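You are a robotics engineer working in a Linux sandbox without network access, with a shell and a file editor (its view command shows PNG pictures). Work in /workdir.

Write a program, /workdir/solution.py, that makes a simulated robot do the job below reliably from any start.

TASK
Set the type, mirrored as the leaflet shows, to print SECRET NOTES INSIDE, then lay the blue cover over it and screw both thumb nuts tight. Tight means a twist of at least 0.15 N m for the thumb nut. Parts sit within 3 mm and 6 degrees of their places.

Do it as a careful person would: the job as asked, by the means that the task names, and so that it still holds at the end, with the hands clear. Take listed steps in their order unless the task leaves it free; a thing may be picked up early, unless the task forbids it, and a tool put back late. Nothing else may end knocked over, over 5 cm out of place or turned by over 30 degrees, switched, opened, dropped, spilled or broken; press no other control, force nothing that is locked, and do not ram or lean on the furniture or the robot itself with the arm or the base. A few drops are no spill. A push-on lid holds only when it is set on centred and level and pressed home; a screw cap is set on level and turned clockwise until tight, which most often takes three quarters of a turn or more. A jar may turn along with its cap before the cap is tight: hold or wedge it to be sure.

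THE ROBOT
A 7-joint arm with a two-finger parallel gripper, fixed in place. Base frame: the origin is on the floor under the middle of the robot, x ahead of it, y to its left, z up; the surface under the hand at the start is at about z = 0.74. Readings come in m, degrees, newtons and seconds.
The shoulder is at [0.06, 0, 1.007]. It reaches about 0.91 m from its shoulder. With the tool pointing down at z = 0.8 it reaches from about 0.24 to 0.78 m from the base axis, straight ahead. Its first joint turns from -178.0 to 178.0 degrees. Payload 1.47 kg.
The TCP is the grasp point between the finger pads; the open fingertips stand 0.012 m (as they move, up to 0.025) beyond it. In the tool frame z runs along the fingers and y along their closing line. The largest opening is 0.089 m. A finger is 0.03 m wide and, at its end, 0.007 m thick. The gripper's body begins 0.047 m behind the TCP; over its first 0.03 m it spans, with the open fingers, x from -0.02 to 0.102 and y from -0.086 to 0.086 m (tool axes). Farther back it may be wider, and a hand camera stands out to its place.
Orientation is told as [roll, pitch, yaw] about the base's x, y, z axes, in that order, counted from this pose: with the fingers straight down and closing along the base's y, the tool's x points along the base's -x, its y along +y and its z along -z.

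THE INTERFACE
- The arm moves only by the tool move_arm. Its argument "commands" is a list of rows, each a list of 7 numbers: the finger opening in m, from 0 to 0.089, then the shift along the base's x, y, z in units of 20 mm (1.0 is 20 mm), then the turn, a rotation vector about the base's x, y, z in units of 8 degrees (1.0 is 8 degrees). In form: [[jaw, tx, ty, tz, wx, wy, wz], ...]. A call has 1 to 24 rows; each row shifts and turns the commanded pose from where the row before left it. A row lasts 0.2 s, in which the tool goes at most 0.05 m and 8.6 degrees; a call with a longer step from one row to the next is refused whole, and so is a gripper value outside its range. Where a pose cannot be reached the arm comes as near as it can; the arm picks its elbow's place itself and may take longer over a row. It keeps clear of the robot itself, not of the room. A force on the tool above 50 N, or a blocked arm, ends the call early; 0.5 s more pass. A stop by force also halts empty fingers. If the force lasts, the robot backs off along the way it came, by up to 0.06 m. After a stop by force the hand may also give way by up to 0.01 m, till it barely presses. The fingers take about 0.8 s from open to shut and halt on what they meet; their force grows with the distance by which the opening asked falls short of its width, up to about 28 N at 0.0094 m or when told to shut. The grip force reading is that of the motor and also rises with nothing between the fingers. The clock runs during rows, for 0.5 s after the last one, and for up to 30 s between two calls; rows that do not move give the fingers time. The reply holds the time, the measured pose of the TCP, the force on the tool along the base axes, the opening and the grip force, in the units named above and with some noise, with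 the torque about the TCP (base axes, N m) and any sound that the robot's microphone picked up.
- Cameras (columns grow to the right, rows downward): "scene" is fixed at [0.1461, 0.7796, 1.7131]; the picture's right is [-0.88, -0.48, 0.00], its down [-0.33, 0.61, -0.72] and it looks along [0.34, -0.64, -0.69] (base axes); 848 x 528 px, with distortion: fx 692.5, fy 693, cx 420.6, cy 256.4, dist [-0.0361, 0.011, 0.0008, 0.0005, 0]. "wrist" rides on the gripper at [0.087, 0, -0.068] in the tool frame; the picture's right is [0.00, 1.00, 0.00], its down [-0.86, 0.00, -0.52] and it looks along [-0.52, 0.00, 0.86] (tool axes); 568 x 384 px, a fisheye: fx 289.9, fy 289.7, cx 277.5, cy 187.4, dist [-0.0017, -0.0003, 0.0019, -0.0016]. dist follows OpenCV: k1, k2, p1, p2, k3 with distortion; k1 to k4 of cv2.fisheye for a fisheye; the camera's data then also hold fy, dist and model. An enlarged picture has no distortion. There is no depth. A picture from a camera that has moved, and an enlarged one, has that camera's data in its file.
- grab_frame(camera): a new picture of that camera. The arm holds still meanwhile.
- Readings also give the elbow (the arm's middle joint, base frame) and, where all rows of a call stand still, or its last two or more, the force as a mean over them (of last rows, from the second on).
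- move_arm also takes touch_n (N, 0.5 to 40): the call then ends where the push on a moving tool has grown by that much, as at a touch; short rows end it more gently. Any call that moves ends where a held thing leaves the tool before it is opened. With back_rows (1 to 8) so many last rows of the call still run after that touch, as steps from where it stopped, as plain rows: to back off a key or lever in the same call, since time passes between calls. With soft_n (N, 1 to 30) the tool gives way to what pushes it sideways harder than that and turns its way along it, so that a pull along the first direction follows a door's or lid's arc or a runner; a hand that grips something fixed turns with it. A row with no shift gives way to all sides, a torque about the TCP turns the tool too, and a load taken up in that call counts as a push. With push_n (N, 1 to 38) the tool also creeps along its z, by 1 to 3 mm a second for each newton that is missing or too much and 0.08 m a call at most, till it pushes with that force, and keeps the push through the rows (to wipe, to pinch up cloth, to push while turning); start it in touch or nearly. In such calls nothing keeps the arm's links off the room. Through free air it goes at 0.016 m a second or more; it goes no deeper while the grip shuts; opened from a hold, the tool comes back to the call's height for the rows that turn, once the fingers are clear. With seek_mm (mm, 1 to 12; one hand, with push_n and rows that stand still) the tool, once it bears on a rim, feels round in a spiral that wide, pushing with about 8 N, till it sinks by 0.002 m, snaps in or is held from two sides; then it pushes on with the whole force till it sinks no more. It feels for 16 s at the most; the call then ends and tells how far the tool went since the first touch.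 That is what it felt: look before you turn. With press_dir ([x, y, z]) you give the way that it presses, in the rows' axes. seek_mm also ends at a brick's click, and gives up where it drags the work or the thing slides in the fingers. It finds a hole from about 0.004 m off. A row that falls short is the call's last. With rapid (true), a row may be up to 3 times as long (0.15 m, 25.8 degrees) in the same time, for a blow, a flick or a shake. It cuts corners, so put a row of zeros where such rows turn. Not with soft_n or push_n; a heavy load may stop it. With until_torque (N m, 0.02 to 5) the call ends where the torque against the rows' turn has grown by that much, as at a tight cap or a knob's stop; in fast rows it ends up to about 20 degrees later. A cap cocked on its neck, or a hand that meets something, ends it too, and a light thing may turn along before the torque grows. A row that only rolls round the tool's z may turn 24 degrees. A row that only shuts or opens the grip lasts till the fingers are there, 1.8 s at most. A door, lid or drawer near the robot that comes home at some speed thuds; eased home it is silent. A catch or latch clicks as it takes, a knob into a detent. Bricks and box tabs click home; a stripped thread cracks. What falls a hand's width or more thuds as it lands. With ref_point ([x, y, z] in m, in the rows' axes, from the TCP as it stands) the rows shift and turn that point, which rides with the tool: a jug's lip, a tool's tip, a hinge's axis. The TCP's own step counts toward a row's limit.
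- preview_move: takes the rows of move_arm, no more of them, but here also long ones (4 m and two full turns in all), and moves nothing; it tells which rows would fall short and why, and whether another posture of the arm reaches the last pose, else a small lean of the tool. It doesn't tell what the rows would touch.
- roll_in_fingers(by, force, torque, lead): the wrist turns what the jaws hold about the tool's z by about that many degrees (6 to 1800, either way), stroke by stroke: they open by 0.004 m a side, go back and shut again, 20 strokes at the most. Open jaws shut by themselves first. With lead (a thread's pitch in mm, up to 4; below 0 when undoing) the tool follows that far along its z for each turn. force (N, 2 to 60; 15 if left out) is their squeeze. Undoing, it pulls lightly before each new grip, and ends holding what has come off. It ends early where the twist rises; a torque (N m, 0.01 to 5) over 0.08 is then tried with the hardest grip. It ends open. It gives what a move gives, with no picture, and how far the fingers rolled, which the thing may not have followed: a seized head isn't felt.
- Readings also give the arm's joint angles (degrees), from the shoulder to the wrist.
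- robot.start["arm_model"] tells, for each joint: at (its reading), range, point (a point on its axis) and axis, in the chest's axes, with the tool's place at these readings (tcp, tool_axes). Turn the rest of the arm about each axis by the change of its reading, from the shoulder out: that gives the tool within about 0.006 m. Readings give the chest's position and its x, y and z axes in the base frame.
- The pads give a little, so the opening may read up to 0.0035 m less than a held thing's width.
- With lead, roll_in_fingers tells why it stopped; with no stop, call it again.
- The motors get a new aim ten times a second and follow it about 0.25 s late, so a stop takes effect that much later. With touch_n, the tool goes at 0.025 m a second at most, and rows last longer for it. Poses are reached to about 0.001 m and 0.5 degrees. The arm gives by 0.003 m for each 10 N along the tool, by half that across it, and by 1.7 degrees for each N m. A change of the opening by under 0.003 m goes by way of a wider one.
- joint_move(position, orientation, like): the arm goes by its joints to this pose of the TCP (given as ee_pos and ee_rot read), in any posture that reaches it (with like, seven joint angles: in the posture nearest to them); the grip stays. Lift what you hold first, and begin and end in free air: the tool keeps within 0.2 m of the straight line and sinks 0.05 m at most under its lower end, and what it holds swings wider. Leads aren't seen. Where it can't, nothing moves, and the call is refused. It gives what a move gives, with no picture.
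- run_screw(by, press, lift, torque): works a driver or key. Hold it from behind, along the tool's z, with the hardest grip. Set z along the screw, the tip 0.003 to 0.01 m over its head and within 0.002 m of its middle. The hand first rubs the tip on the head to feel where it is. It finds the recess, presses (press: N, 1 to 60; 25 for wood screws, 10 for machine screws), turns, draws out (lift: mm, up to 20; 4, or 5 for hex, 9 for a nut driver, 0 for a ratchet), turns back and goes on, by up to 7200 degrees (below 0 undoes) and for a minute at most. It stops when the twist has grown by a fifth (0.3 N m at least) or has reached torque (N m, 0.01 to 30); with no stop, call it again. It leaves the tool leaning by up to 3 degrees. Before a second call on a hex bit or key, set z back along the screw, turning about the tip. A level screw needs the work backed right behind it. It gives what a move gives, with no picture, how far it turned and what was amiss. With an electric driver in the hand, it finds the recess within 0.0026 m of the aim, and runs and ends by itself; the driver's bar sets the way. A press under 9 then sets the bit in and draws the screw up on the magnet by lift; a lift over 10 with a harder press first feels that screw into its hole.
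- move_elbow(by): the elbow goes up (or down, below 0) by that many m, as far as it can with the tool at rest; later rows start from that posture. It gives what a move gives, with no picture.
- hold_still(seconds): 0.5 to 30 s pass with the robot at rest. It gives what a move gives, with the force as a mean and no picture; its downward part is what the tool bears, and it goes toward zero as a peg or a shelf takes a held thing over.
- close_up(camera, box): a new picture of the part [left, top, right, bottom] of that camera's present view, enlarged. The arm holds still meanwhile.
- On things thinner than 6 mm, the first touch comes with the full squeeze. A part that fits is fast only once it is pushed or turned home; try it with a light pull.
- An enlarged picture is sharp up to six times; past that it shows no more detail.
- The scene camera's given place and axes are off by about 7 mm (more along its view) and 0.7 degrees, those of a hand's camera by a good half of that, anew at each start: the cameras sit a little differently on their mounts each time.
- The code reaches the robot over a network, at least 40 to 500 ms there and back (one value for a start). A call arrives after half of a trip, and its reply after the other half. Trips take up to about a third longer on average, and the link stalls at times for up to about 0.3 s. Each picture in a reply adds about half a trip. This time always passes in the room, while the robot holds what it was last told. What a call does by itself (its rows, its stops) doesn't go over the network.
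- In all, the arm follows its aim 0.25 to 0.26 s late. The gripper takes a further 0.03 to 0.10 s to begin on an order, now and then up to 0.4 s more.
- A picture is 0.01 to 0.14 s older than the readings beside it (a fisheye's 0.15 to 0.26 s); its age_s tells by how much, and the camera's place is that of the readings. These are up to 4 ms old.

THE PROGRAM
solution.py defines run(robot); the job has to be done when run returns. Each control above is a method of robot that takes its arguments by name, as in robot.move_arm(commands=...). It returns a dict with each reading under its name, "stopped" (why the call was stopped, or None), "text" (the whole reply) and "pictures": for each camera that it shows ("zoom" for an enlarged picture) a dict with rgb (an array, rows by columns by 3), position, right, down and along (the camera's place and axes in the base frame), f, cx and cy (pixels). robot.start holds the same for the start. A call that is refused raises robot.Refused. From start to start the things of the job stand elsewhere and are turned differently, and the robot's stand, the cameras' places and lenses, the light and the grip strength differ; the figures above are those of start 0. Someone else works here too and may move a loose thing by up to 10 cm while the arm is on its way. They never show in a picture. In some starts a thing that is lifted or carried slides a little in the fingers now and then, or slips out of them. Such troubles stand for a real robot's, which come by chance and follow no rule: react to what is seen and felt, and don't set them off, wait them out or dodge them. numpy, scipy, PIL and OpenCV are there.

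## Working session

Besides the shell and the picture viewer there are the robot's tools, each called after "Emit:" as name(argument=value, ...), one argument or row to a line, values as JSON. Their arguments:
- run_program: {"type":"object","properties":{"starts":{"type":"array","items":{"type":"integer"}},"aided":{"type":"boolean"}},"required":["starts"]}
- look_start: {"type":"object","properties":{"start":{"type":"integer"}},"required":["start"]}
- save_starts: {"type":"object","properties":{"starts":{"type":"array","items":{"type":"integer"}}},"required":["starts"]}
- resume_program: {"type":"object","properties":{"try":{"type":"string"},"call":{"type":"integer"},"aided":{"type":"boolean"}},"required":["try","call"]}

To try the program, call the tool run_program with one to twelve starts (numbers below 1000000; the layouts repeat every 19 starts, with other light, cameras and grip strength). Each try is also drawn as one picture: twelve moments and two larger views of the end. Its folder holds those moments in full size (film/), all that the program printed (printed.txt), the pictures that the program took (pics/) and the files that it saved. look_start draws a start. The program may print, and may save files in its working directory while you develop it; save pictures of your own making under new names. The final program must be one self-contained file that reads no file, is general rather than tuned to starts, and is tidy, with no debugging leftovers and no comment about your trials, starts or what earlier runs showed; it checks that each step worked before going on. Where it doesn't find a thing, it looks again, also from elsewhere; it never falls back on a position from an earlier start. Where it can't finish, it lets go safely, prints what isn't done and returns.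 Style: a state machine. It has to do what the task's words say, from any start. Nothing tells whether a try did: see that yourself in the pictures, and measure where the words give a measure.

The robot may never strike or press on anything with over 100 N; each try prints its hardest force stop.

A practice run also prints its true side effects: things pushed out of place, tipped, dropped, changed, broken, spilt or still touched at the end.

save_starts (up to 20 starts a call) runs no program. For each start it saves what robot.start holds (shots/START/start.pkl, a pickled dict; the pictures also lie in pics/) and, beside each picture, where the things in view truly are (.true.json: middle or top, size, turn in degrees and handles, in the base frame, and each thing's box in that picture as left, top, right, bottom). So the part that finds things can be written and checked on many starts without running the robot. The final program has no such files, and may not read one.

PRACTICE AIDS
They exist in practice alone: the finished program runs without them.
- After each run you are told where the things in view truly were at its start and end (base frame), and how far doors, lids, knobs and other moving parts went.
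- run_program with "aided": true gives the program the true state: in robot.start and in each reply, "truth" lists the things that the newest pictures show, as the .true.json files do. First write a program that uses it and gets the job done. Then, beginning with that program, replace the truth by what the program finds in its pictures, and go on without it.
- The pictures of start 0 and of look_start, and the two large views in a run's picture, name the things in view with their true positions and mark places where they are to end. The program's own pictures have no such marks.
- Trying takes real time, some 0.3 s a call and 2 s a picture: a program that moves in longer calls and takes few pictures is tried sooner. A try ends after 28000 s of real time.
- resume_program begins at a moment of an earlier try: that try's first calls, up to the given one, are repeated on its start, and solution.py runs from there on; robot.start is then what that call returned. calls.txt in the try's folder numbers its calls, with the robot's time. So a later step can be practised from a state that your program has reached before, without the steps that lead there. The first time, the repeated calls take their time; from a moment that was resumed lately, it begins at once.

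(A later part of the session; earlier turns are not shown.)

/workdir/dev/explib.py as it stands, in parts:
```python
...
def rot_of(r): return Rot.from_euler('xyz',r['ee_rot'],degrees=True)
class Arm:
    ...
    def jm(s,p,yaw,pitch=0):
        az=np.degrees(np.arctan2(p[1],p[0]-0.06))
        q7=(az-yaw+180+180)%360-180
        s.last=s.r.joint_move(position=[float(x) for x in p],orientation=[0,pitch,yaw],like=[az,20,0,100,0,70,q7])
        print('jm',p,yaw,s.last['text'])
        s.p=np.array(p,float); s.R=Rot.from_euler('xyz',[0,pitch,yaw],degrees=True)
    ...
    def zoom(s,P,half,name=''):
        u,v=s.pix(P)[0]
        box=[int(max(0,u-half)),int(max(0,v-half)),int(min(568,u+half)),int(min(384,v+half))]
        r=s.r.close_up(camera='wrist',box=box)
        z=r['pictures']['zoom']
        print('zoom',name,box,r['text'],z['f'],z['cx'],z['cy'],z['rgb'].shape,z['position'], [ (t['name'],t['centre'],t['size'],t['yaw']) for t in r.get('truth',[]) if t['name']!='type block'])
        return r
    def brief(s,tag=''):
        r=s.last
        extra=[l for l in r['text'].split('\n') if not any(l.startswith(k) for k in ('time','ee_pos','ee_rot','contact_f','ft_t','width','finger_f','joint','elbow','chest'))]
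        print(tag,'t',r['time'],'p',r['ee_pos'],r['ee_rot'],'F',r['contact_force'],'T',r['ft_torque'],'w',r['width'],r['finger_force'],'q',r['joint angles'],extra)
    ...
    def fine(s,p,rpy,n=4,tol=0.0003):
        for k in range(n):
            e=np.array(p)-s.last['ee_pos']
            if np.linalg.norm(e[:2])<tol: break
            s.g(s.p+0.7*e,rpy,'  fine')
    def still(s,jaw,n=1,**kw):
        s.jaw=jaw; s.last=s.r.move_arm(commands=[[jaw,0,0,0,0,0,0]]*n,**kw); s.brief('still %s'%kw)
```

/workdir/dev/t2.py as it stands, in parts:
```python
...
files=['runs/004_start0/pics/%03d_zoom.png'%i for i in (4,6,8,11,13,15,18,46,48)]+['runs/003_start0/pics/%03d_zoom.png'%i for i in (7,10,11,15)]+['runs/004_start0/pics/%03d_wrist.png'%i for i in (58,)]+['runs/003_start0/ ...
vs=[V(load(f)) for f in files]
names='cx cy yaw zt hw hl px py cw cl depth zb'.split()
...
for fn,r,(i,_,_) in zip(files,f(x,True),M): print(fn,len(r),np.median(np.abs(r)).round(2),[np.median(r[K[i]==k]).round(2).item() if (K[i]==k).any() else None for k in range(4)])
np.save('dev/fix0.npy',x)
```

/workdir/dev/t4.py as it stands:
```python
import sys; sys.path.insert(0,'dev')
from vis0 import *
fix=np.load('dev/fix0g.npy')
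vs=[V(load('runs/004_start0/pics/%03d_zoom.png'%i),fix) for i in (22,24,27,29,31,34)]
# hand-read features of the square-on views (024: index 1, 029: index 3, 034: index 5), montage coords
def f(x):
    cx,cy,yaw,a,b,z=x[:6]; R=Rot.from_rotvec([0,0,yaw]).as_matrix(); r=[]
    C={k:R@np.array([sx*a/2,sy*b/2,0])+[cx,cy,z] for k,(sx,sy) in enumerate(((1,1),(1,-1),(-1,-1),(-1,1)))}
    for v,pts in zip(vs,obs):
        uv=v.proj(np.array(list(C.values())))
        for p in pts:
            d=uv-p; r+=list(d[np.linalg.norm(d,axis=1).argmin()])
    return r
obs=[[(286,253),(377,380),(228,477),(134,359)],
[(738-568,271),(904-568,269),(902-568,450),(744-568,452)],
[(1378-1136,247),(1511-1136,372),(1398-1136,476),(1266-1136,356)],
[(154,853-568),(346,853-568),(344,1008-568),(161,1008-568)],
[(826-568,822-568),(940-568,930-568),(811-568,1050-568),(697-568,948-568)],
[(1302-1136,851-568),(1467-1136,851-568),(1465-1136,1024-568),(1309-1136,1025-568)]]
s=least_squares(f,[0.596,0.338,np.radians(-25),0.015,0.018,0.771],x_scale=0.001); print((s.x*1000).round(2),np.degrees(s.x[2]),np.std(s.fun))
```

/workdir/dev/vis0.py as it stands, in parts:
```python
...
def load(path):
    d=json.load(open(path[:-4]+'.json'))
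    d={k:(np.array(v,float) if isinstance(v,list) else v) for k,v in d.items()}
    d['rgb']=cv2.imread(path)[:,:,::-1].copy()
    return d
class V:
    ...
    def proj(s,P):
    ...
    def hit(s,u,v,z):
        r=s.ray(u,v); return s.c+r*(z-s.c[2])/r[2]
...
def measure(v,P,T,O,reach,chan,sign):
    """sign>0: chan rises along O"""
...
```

View /workdir/dev/m.png

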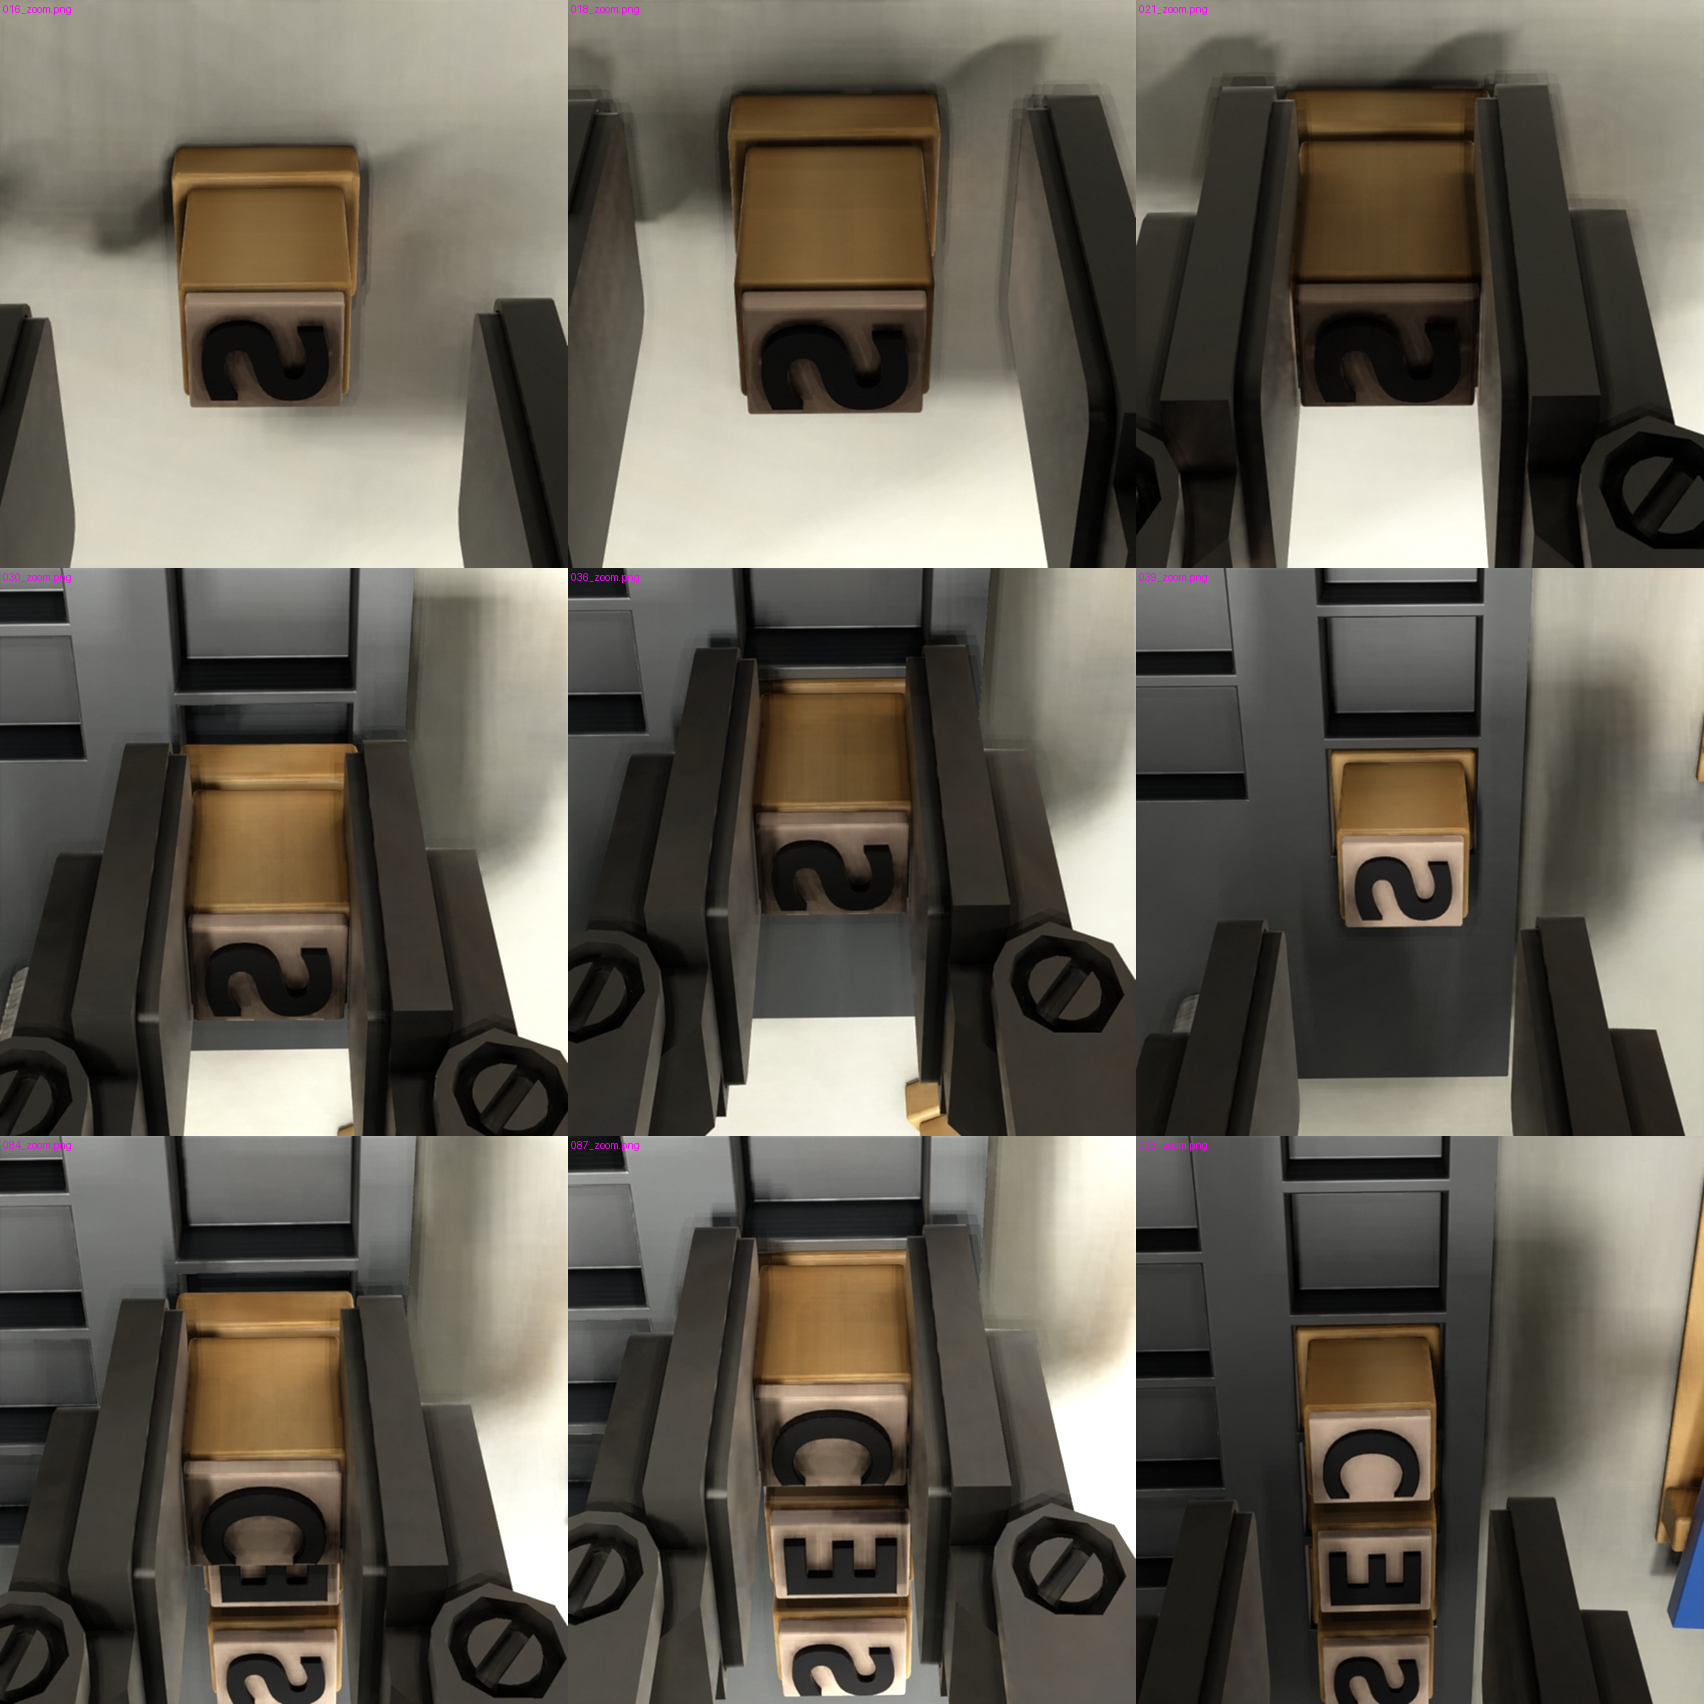

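```bash
cd /workdir; sed -i "s#^vs=\[V(load(f)) for f in files\]#files=[f for f in files if '003_start0/pics/011' not in f]+['runs/005_start0/pics/%03d_zoom.png'%i for i in (4,6,9,11)]\nvs=[V(load(f)) for f in files]#; s#^x=np.r_.*#x=np.r_[2.19e-3,0.4e-3,-8.2e-3,-4.7e-3,-6.2e-3,-10.6e-3,0.56967,-0.02028,0,0.7552,0.056,0.116,0.037,0.022,0.0236,0.0196,0.007,0.740]#" dev/t2.py; python3 dev/t2.py
cat > dev/t5.py <<'EOF'
import sys; sys.path.insert(0,'dev')
from vis0 import *
fix=np.load('dev/fix0.npy')[:6]
exec(open('dev/t4.py').read().split('\n',3)[3])
cx,cy,yaw=s.x[:3]; ex=np.array([np.cos(yaw),np.sin(yaw),0]); ey=np.array([-ex[1],ex[0],0]); o=np.array([cx,cy,0.74])
V2=[V(load('runs/005_start0/pics/%03d_zoom.png'%i),fix) for i in (16,18)]+[vs[3]]
# rays through the picture's middle column, drawn in the block's x-z plane
im=np.full((1200,1000,3),255,np.uint8)
for v,side in zip(V2,(1,1,-1)):
    gx,gz=np.meshgrid((np.arange(1000)-500)*3e-5,(1150-np.arange(1200))*3e-5)
    P=o+side*gx[...,None]*ex+gz[...,None]*np.array([0,0,1.])+ey*0.008*0
    uv=v.proj(P).astype(np.float32); g=cv2.remap(v.rgb,uv[...,0],uv[...,1],cv2.INTER_CUBIC).astype(np.float32)
    m=np.sqrt(cv2.Sobel(g,-1,1,0)**2+cv2.Sobel(g,-1,0,1)**2).sum(2)
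    k=V2.index(v); im[...,k]=np.clip(255-m*3,0,255)
for x in range(-15,16): cv2.line(im,(int(500+x/0.03),0),(int(500+x/0.03),1200),(200,200,200) if x%5 else (120,120,120),1); cv2.putText(im,str(x),(int(500+x/0.03),1190),0,0.35,(0,0,0))
for z in range(0,35): cv2.line(im,(0,int(1150-z/0.03)),(1000,int(1150-z/0.03)),(200,200,200) if z%5 else (120,120,120),1); cv2.putText(im,str(z),(2,int(1150-z/0.03)),0,0.35,(0,0,0))
cv2.imwrite('dev/m.png',im)
EOF
python3 dev/t5.py
```

```text
[ 2.19  0.33 -8.07] [-0.269 -0.367 -0.615] {'cx': 569.63, 'cy': -20.26, 'yaw': -0.36, 'zt': 754.99, 'hw': 56.1, 'hl': 116.06, 'px': 36.93, 'py': 21.99, 'cw': 23.77, 'cl': 19.51, 'depth': 7.0, 'zb': 740.0} 0.201
[ 2.19  0.31 -8.09] [-0.262 -0.367 -0.615] {'cx': 569.63, 'cy': -20.26, 'yaw': -0.37, 'zt': 755.0, 'hw': 56.1, 'hl': 116.06, 'px': 36.93, 'py': 21.99, 'cw': 23.76, 'cl': 19.51, 'depth': 7.0, 'zb': 740.0} 0.202
[ 2.26  0.56 -8.23] [-0.307 -0.353 -0.602] {'cx': 569.63, 'cy': -20.27, 'yaw': -0.13, 'zt': 755.13, 'hw': 56.11, 'hl': 116.1, 'px': 37.02, 'py': 22.0, 'cw': 23.58, 'cl': 19.49, 'depth': 6.68, 'zb': 740.0} 0.205
[ 2.24  0.42 -8.41] [-0.258 -0.355 -0.606] {'cx': 569.65, 'cy': -20.27, 'yaw': -0.28, 'zt': 755.41, 'hw': 56.01, 'hl': 116.05, 'px': 37.01, 'py': 22.01, 'cw': 23.45, 'cl': 19.32, 'depth': 6.7, 'zb': 742.32} 0.201
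[ 2.24  0.4  -8.4 ] [-0.255 -0.355 -0.605] {'cx': 569.65, 'cy': -20.27, 'yaw': -0.27, 'zt': 755.4, 'hw': 56.01, 'hl': 116.05, 'px': 37.01, 'py': 22.01, 'cw': 23.45, 'cl': 19.31, 'depth': 6.7, 'zb': 742.23} 0.202
[ 2.26  0.42 -8.41] [-0.258 -0.351 -0.602] {'cx': 569.65, 'cy': -20.27, 'yaw': -0.25, 'zt': 755.39, 'hw': 56.02, 'hl': 116.05, 'px': 37.01, 'py': 22.01, 'cw': 23.46, 'cl': 19.32, 'depth': 6.69, 'zb': 742.24} 0.201
[ 2.26  0.42 -8.4 ] [-0.259 -0.351 -0.602] {'cx': 569.65, 'cy': -20.27, 'yaw': -0.24, 'zt': 755.39, 'hw': 56.02, 'hl': 116.05, 'px': 37.01, 'py': 22.01, 'cw': 23.46, 'cl': 19.32, 'depth': 6.69, 'zb': 742.24} 0.201
runs/004_start0/pics/004_zoom.png 224 0.21 [0.21, 0.1, 0.11, None]
runs/004_start0/pics/006_zoom.png 231 0.24 [0.2, 0.14, 0.25, None]
runs/004_start0/pics/008_zoom.png 244 0.16 [0.07, 0.12, -0.04, None]
runs/004_start0/pics/011_zoom.png 252 0.15 [0.16, 0.09, 0.07, None]
runs/004_start0/pics/013_zoom.png 245 0.2 [-0.18, -0.13, 0.07, None]
runs/004_start0/pics/015_zoom.png 250 0.2 [-0.09, -0.29, -0.14, None]
runs/004_start0/pics/018_zoom.png 227 0.13 [-0.17, 0.02, 0.11, None]
runs/004_start0/pics/046_zoom.png 241 0.2 [0.02, 0.18, 0.48, -0.77]
runs/004_start0/pics/048_zoom.png 82 0.17 [0.07, -0.36, 0.2, None]
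runs/003_start0/pics/007_zoom.png 230 0.21 [-0.02, -0.37, -0.21, None]
runs/003_start0/pics/010_zoom.png 267 0.41 [-0.39, -0.31, 0.46, -0.03]
runs/003_start0/pics/015_zoom.png 113 0.14 [0.04, -0.09, 0.74, None]
runs/004_start0/pics/058_wrist.png 291 0.22 [-0.24, 0.05, -0.06, -0.05]
runs/003_start0/pics/005_wrist.png 138 0.53 [0.51, 0.69, 0.43, None]
runs/003_start0/pics/009_wrist.png 273 0.21 [0.08, 0.17, -0.31, 0.4]
runs/003_start0/pics/013_wrist.png 98 0.25 [0.26, 0.08, -0.01, None]
runs/005_start0/pics/004_zoom.png 116 0.21 [-0.15, None, None, None]
runs/005_start0/pics/006_zoom.png 282 0.2 [0.15, 0.36, -0.34, 0.0]
runs/005_start0/pics/009_zoom.png 277 0.24 [-0.11, 0.1, 0.03, None]
runs/005_start0/pics/011_zoom.png 254 0.14 [-0.19, -0.07, -0.16, None]
[ 595.96  337.97 -441.31   14.82   17.22  769.77] -25.284936297640634 1.9940963177361606
```

View /workdir/dev/m.png

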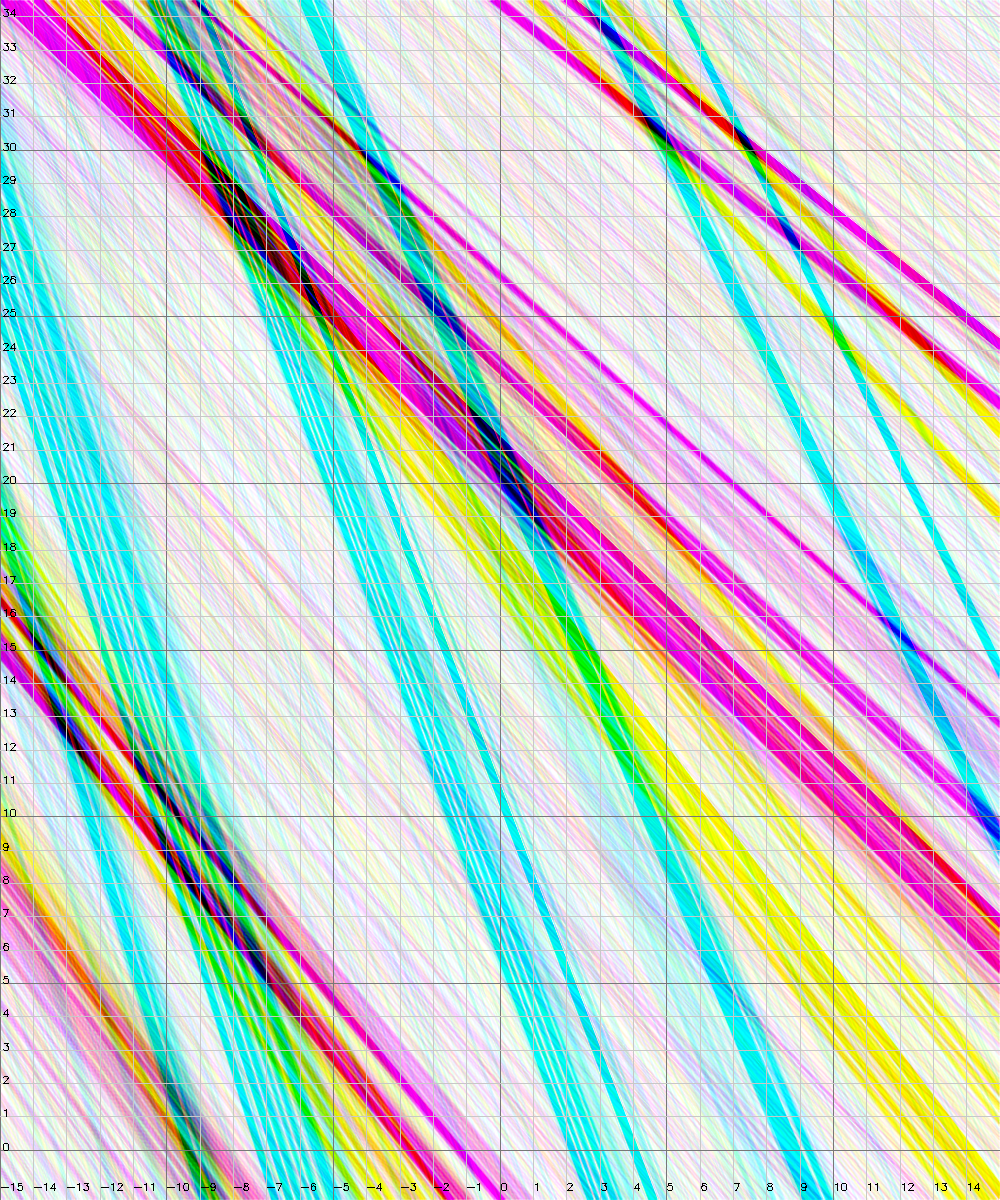

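```bash
cd /workdir; cat > dev/t6.py <<'EOF'
import sys; sys.path.insert(0,'dev')
from vis0 import *
fix=np.load('dev/fix0.npy')[:6]
files=['runs/004_start0/pics/%03d_zoom.png'%i for i in (4,6,15,18,46,48)]+['runs/003_start0/pics/%03d_zoom.png'%i for i in (7,15)]+['runs/003_start0/pics/013_wrist.png']
vs=[V(load(f),fix) for f in files]
names='cx cy yaw zt L l w tw s6 s5 sw py th'.split()
def model(x):
    cx,cy,yaw,zt,L,l,w,tw,s6,s5,sw,py,th=x
    segs=[]
    for a in (1,-1):
        segs+=[((a*L,-tw),(a*L,tw),(a,0)),((-l,a*w),(l,a*w),(0,a))]
        for b in (1,-1):
            segs+=[((a*l,b*tw),(a*L,b*tw),(0,b)),((a*l,b*tw),(a*l,b*w),(a,0))]
        for y,s in ((-py,s6),(0,s5),(py,s6)):
            segs+=[((-s,y+a*sw),(s,y+a*sw),(0,-a)),((a*s,y-sw),(a*s,y+sw),(-a,0))]
    P=[];T=[];O=[]
    for p,q,o in segs:
        for t in np.linspace(0.12,0.88,8):
            P.append([*(np.array(p)*(1-t)+np.array(q)*t),0]);O.append([*o,0]);T.append([-o[1],o[0],0])
    R=Rot.from_rotvec([0,0,yaw]).as_matrix()
    return np.array(P)@R.T+[cx,cy,zt],np.array(T)@R.T,np.array(O)@R.T
x=np.array([0.719,-0.02,np.radians(-95.7),0.7565,0.116,0.074,0.054,0.021,0.065,0.054,0.0105,0.037,0.004])
for reach in (6,4,3,2,2):
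    P,T,O=model(x);M=[]
    for v in vs:
        fac=((v.c-P)*O).sum(1)>0
        Q=P-np.outer(fac,[0,0,x[-1]])
        im=v.img; ch=(im[...,2]-im[...,0])/(im.sum(2)+40)*400
        uv,n,g=measure(v,Q,T,O,reach,ch,-np.ones(len(P))); ok=g>10
        M.append((ok,fac,uv,n))
    def f(x):
        P=model(x)[0]
        return np.concatenate([((v.proj(P-np.outer(fac,[0,0,x[-1]]))-uv)*n).sum(1)[ok] for v,(ok,fac,uv,n) in zip(vs,M)])
    s=least_squares(f,x,x_scale=0.001,loss='cauchy',f_scale=0.4);x=s.x
    print(dict(zip(names,(x*1000).round(2).tolist())),np.degrees(x[2]),np.median(np.abs(s.fun)),len(s.fun))
v=V(load('runs/004_start0/pics/038_zoom.png'),fix); print(v.hit(541,66,0.752),v.hit(526,46,0.740))
v=V(load('runs/004_start0/pics/011_zoom.png'),fix); print(v.hit(1612-1136,408,0.752))
EOF
python3 dev/t6.py
```

```text
{'cx': 718.93, 'cy': -19.92, 'yaw': -1669.23, 'zt': 756.01, 'L': 115.87, 'l': 73.93, 'w': 54.07, 'tw': 20.91, 's6': 64.35, 's5': 53.59, 'sw': 10.21, 'py': 36.92, 'th': 2.21} -95.63969680170969 0.29319230575453004 1584
{'cx': 718.92, 'cy': -19.92, 'yaw': -1669.23, 'zt': 756.02, 'L': 115.86, 'l': 73.93, 'w': 54.06, 'tw': 20.91, 's6': 64.36, 's5': 53.6, 'sw': 10.21, 'py': 36.92, 'th': 2.21} -95.640042440277 0.2858178482520135 1576
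{'cx': 718.93, 'cy': -19.93, 'yaw': -1669.29, 'zt': 756.02, 'L': 115.86, 'l': 73.92, 'w': 54.07, 'tw': 20.89, 's6': 64.35, 's5': 53.59, 'sw': 10.22, 'py': 36.91, 'th': 2.17} -95.64353264369923 0.27214097946831084 1551
{'cx': 718.95, 'cy': -19.93, 'yaw': -1669.36, 'zt': 756.04, 'L': 115.86, 'l': 73.91, 'w': 54.05, 'tw': 20.9, 's6': 64.34, 's5': 53.58, 'sw': 10.27, 'py': 36.88, 'th': 2.12} -95.64750875143604 0.24803920012654546 1471
{'cx': 718.95, 'cy': -19.92, 'yaw': -1669.36, 'zt': 756.04, 'L': 115.86, 'l': 73.91, 'w': 54.04, 'tw': 20.9, 's6': 64.35, 's5': 53.59, 'sw': 10.28, 'py': 36.88, 'th': 2.12} -95.64724876510165 0.2464577230095556 1466
[ 0.49772902 -0.17284949  0.752     ] [ 0.49808377 -0.17161692  0.74      ]
[ 0.49781838 -0.17255669  0.752     ]
```

```bash
cd /workdir; cat dev/explib.py > solution.py; cat >> solution.py <<'EOF'
def run(robot):
    a=Arm(robot)
    a.jm([0.5,-0.1,0.92],-90)
    N=np.array([0.4978,-0.1727,0.746])
    a.g(N+[0,-0.03,0.08],(0,0,-90)); a.zoom(N,47,'nut')
    a.g(N+[0,0.0,0.055],(0,0,-90)); a.zoom(N,47,'nut')
    a.g(N+[0,0.0,0.12],(0,0,-90))
    yaw=-95.65; d=np.array([np.cos(np.radians(yaw)),np.sin(np.radians(yaw))])
    x,y=np.array([0.71895,-0.01992])+0.093*d
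    rpy=(0,0,yaw)
    a.g([x,y,0.86],rpy,jaw=0.056)
    a.g([x,y,0.79],rpy); a.fine([x,y,0.79],rpy)
    a.g([x,y,0.7735],rpy,touch_n=5,step=0.005)
    a.still(0.056,3)
    a.still(0.0)
    a.zoom([x,y+0.04,0.756],150,'held')
    a.g([x,y,0.83],rpy,step=0.01)
    a.still(0.0,3)
    a.zoom([x,y+0.04,0.81],150,'lifted')
    robot.close_up(camera='scene',box=[290,190,500,330])
    rpy=(0,0,-90)
    x,y=0.56965,-0.02027-0.093
    a.g([x,y,0.83],rpy,step=0.02)
    a.g([x,y,0.80],rpy); a.fine([x,y,0.80],rpy)
    a.zoom([x,y+0.04,0.78],150,'over')
    robot.grab_frame(camera='wrist')
    robot.close_up(camera='scene',box=[330,220,520,360])
    a.g(a.p+[0,0,-0.026],rpy,'down',touch_n=4,step=0.003)
    a.still(0.0,3)
    robot.close_up(camera='scene',box=[330,220,520,360])
    a.still(0.056)
    a.g(a.p+[0,0,0.06],rpy,'up')
    a.zoom([x,y+0.04,0.76],150,'laid')
    for N,sy in (([0.4978,-0.1727],-1),([0.747,0.258],1)):
        x,y=N
        a.g([x,y,0.84],rpy,jaw=0.045)
        a.g([x,y,0.79],rpy); a.fine([x,y,0.79],rpy)
        a.g([x,y,0.767],rpy,touch_n=5,step=0.005)
        a.still(0.0)
        a.g([x,y,0.84],rpy)
        a.zoom([x,y,0.82],60,'nut held')
        x,y=0.56965,-0.02027+sy*0.098
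        a.g([x,y,0.84],rpy)
        a.g([x,y,0.805],rpy); a.fine([x,y,0.805],rpy)
        a.zoom([x,y,0.78],60,'nut over')
        a.g(a.p+[0,0,-0.02],rpy,'down',touch_n=4,step=0.003)
        a.zoom([x,y,0.775],60,'nut on')
        if sy>0:
            a.still(0.0,3,push_n=8,seek_mm=2); a.p=np.array(a.last['ee_pos'])
        for k in range(6):
            a.last=robot.roll_in_fingers(by=720,torque=0.2,lead=1.25); a.brief('roll')
            a.zoom([x,y,0.77],60,'rolled')
            if 'twist' in a.last['text'] or 'torque' in (a.last['stopped'] or ''): break
        a.p=np.array(a.last['ee_pos']); a.R=rot_of(a.last); a.jaw=0.045
        a.g(a.p+[0,0,0.07],a.R,'up')
        a.g(a.p,rpy)
    a.g([0.57,0.0,0.90],(0,0,-90)); r=a.zoom([0.57,-0.02,0.756],170,'plate')
    robot.close_up(camera='scene',box=[330,220,520,360])
EOF
```

```text
(no output)
```

Emit:
run_program(
  starts=[0],
  aided=true,
)

```text
start 0: the program ran to its end; ended at 327 s after 100 calls; force stops 0; side effects: none; picture: runs/006_start0/film.png
truly, at the start (base frame, m): type block middle [0.598, -0.277, 0.756], turned 78.0 degrees; type block middle [0.784, -0.298, 0.756], turned -27.0 degrees; type block middle [0.314, 0.116, 0.756], turned 59.0 degrees; type block middle [0.737, -0.199, 0.756], turned 88.0 degrees; type block middle [0.561, -0.201, 0.756], turned -162.0 degrees; type block middle [0.53, 0.168, 0.756], turned -27.0 degrees; type block middle [0.59, -0.415, 0.756], turned 105.0 degrees; type block middle [0.634, -0.183, 0.756], turned 121.0 degrees; type block middle [0.651, 0.155, 0.756], turned -9.0 degrees; type block middle [0.681, 0.26, 0.756], turned -79.0 degrees; type block middle [0.517, -0.286, 0.756], turned -123.0 degrees; type block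 middle [0.596, 0.161, 0.756], turned 16.0 degrees; type block middle [0.631, -0.325, 0.756], turned 61.0 degrees; type block middle [0.596, 0.338, 0.756], turned -25.0 degrees; type block middle [0.418, -0.056, 0.756], turned -143.0 degrees; type block middle [0.479, 0.176, 0.756], turned -101.0 degrees
truly, at the end (base frame, m): type block middle [0.598, -0.277, 0.756], turned 78.0 degrees; type block middle [0.784, -0.298, 0.756], turned -27.0 degrees; type block middle [0.314, 0.116, 0.756], turned 59.0 degrees; type block middle [0.737, -0.199, 0.756], turned 88.0 degrees; type block middle [0.561, -0.201, 0.756], turned -162.0 degrees; type block middle [0.53, 0.168, 0.756], turned -27.0 degrees; type block middle [0.59, -0.415, 0.756], turned 105.0 degrees; type block middle [0.634, -0.183, 0.756], turned 121.0 degrees; type block middle [0.651, 0.155, 0.756], turned -9.0 degrees; type block middle [0.681, 0.26, 0.756], turned -79.0 degrees; type block middle [0.517, -0.286, 0.756], turned -123.0 degrees; type block middle [0.596, 0.161, 0.756], turned 16.0 degrees; type block middle [0.631, -0.325, 0.756], turned 61.0 degrees; type block middle [0.596, 0.338, 0.756], turned -25.0 degrees; type block middle [0.418, -0.056, 0.756], turned -143.0 degrees; type block middle [0.479, 0.176, 0.756], turned -101.0 degrees
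jaws are shut, and hold nothing']
zoom rolled [219, 185, 339, 305] 4.40 times; it has an f, cx and cy of its own 1274.8 276.6 10.7 (568, 568, 3) [0.5678 0.1645 0.8642] []
roll t 312.7 p [0.5685, 0.0776, 0.7963] [0.2, 0.0, -89.9] F [-0.1, -0.6, -0.1] T [0.0, 0.02, -0.01] w 0.0001 22.7 q [8.5, 22.4, 0.2, 118.2, -0.1, 39.2, -81.3] ['mean force: [-0.08, 0.14, 0.43]', 'fingers rolled: 0.0', 'strokes: 0', 'stopped: the jaws are shut, and hold nothing']
zoom rolled [219, 185, 339, 305] 4.40 times; it has an f, cx and cy of its own 1274.8 276.6 10.7 (568, 568, 3) [0.5678 0.1645 0.8642] []
roll t 315.6 p [0.5685, 0.0776, 0.7963] [0.2, 0.0, -89.9] F [0.0, -0.5, 0.8] T [-0.01, 0.01, -0.04] w 0.0001 22.2 q [8.5, 22.4, 0.2, 118.2, -0.1, 39.2, -81.3] ['mean force: [-0.04, 0.02, 0.15]', 'fingers rolled: 0.0', 'strokes: 0', 'stopped: the jaws are shut, and hold nothing']
zoom rolled [219, 185, 339, 305] 4.40 times; it has an f, cx and cy of its own 1274.8 276.6 10.7 (568, 568, 3) [0.5678 0.1645 0.8642] []
roll t 318.4 p [0.5685, 0.0776, 0.7963] [0.2, 0.0, -89.9] F [-0.4, 0.8, 0.1] T [-0.01, 0.01, -0.03] w 0.0001 22.1 q [8.5, 22.4, 0.2, 118.2, -0.1, 39.2, -81.3] ['mean force: [0.14, 0.07, 0.2]', 'fingers rolled: 0.0', 'strokes: 0', 'stopped: the jaws are shut, and hold nothing']
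zoom rolled [219, 185, 339, 305] 4.40 times; it has an f, cx and cy of its own 1274.8 276.6 10.7 (568, 568, 3) [0.5678 0.1645 0.8642] []
roll t 321.3 p [0.5685, 0.0776, 0.7963] [0.2, 0.0, -89.9] F [-0.5, 0.6, 0.8] T [0.0, -0.04, -0.01] w 0.0001 23.2 q [8.5, 22.4, 0.2, 118.2, -0.1, 39.2, -81.3] ['mean force: [0.02, 0.02, 0.19]', 'fingers rolled: 0.0', 'strokes: 0', 'stopped: the jaws are shut, and hold nothing']
zoom rolled [219, 185, 339, 305] 4.40 times; it has an f, cx and cy of its own 1274.8 276.6 10.7 (568, 568, 3) [0.5678 0.1645 0.8642] []
up [0.5685 0.0776 0.8663] t 323.0 p [0.5687, 0.0781, 0.8647] [0.1, 0.0, -89.9] F [-0.4, 0.9, -1.1] T [0.04, 0.02, -0.01] w 0.0457 0.0 q [8.2, 15.3, 0.6, 115.3, -0.2, 49.2, -81.2] []
 [0.5685 0.0776 0.8663] t 324.3 p [0.5692, 0.0781, 0.865] [0.1, 0.0, -89.9] F [-0.2, -0.5, 1.0] T [0.0, 0.03, 0.03] w 0.0457 0.0 q [8.2, 15.4, 0.6, 115.2, -0.2, 49.3, -81.2] []
 [0.57 0.   0.9 ] t 325.7 p [0.5705, 0.0007, 0.8995] [0.1, 0.1, -89.9] F [0.4, -0.7, -0.2] T [0.04, 0.0, 0.01] w 0.0457 0.1 q [2.2, 11.7, -2.3, 114.1, 0.7, 54.1, -90.6] []
zoom plate [106, 0, 446, 336] 1.22 times; it has an f, cx and cy of its own 353.6 287.2 325.4 (568, 568, 3) [0.5702 0.0871 0.9676] []
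```

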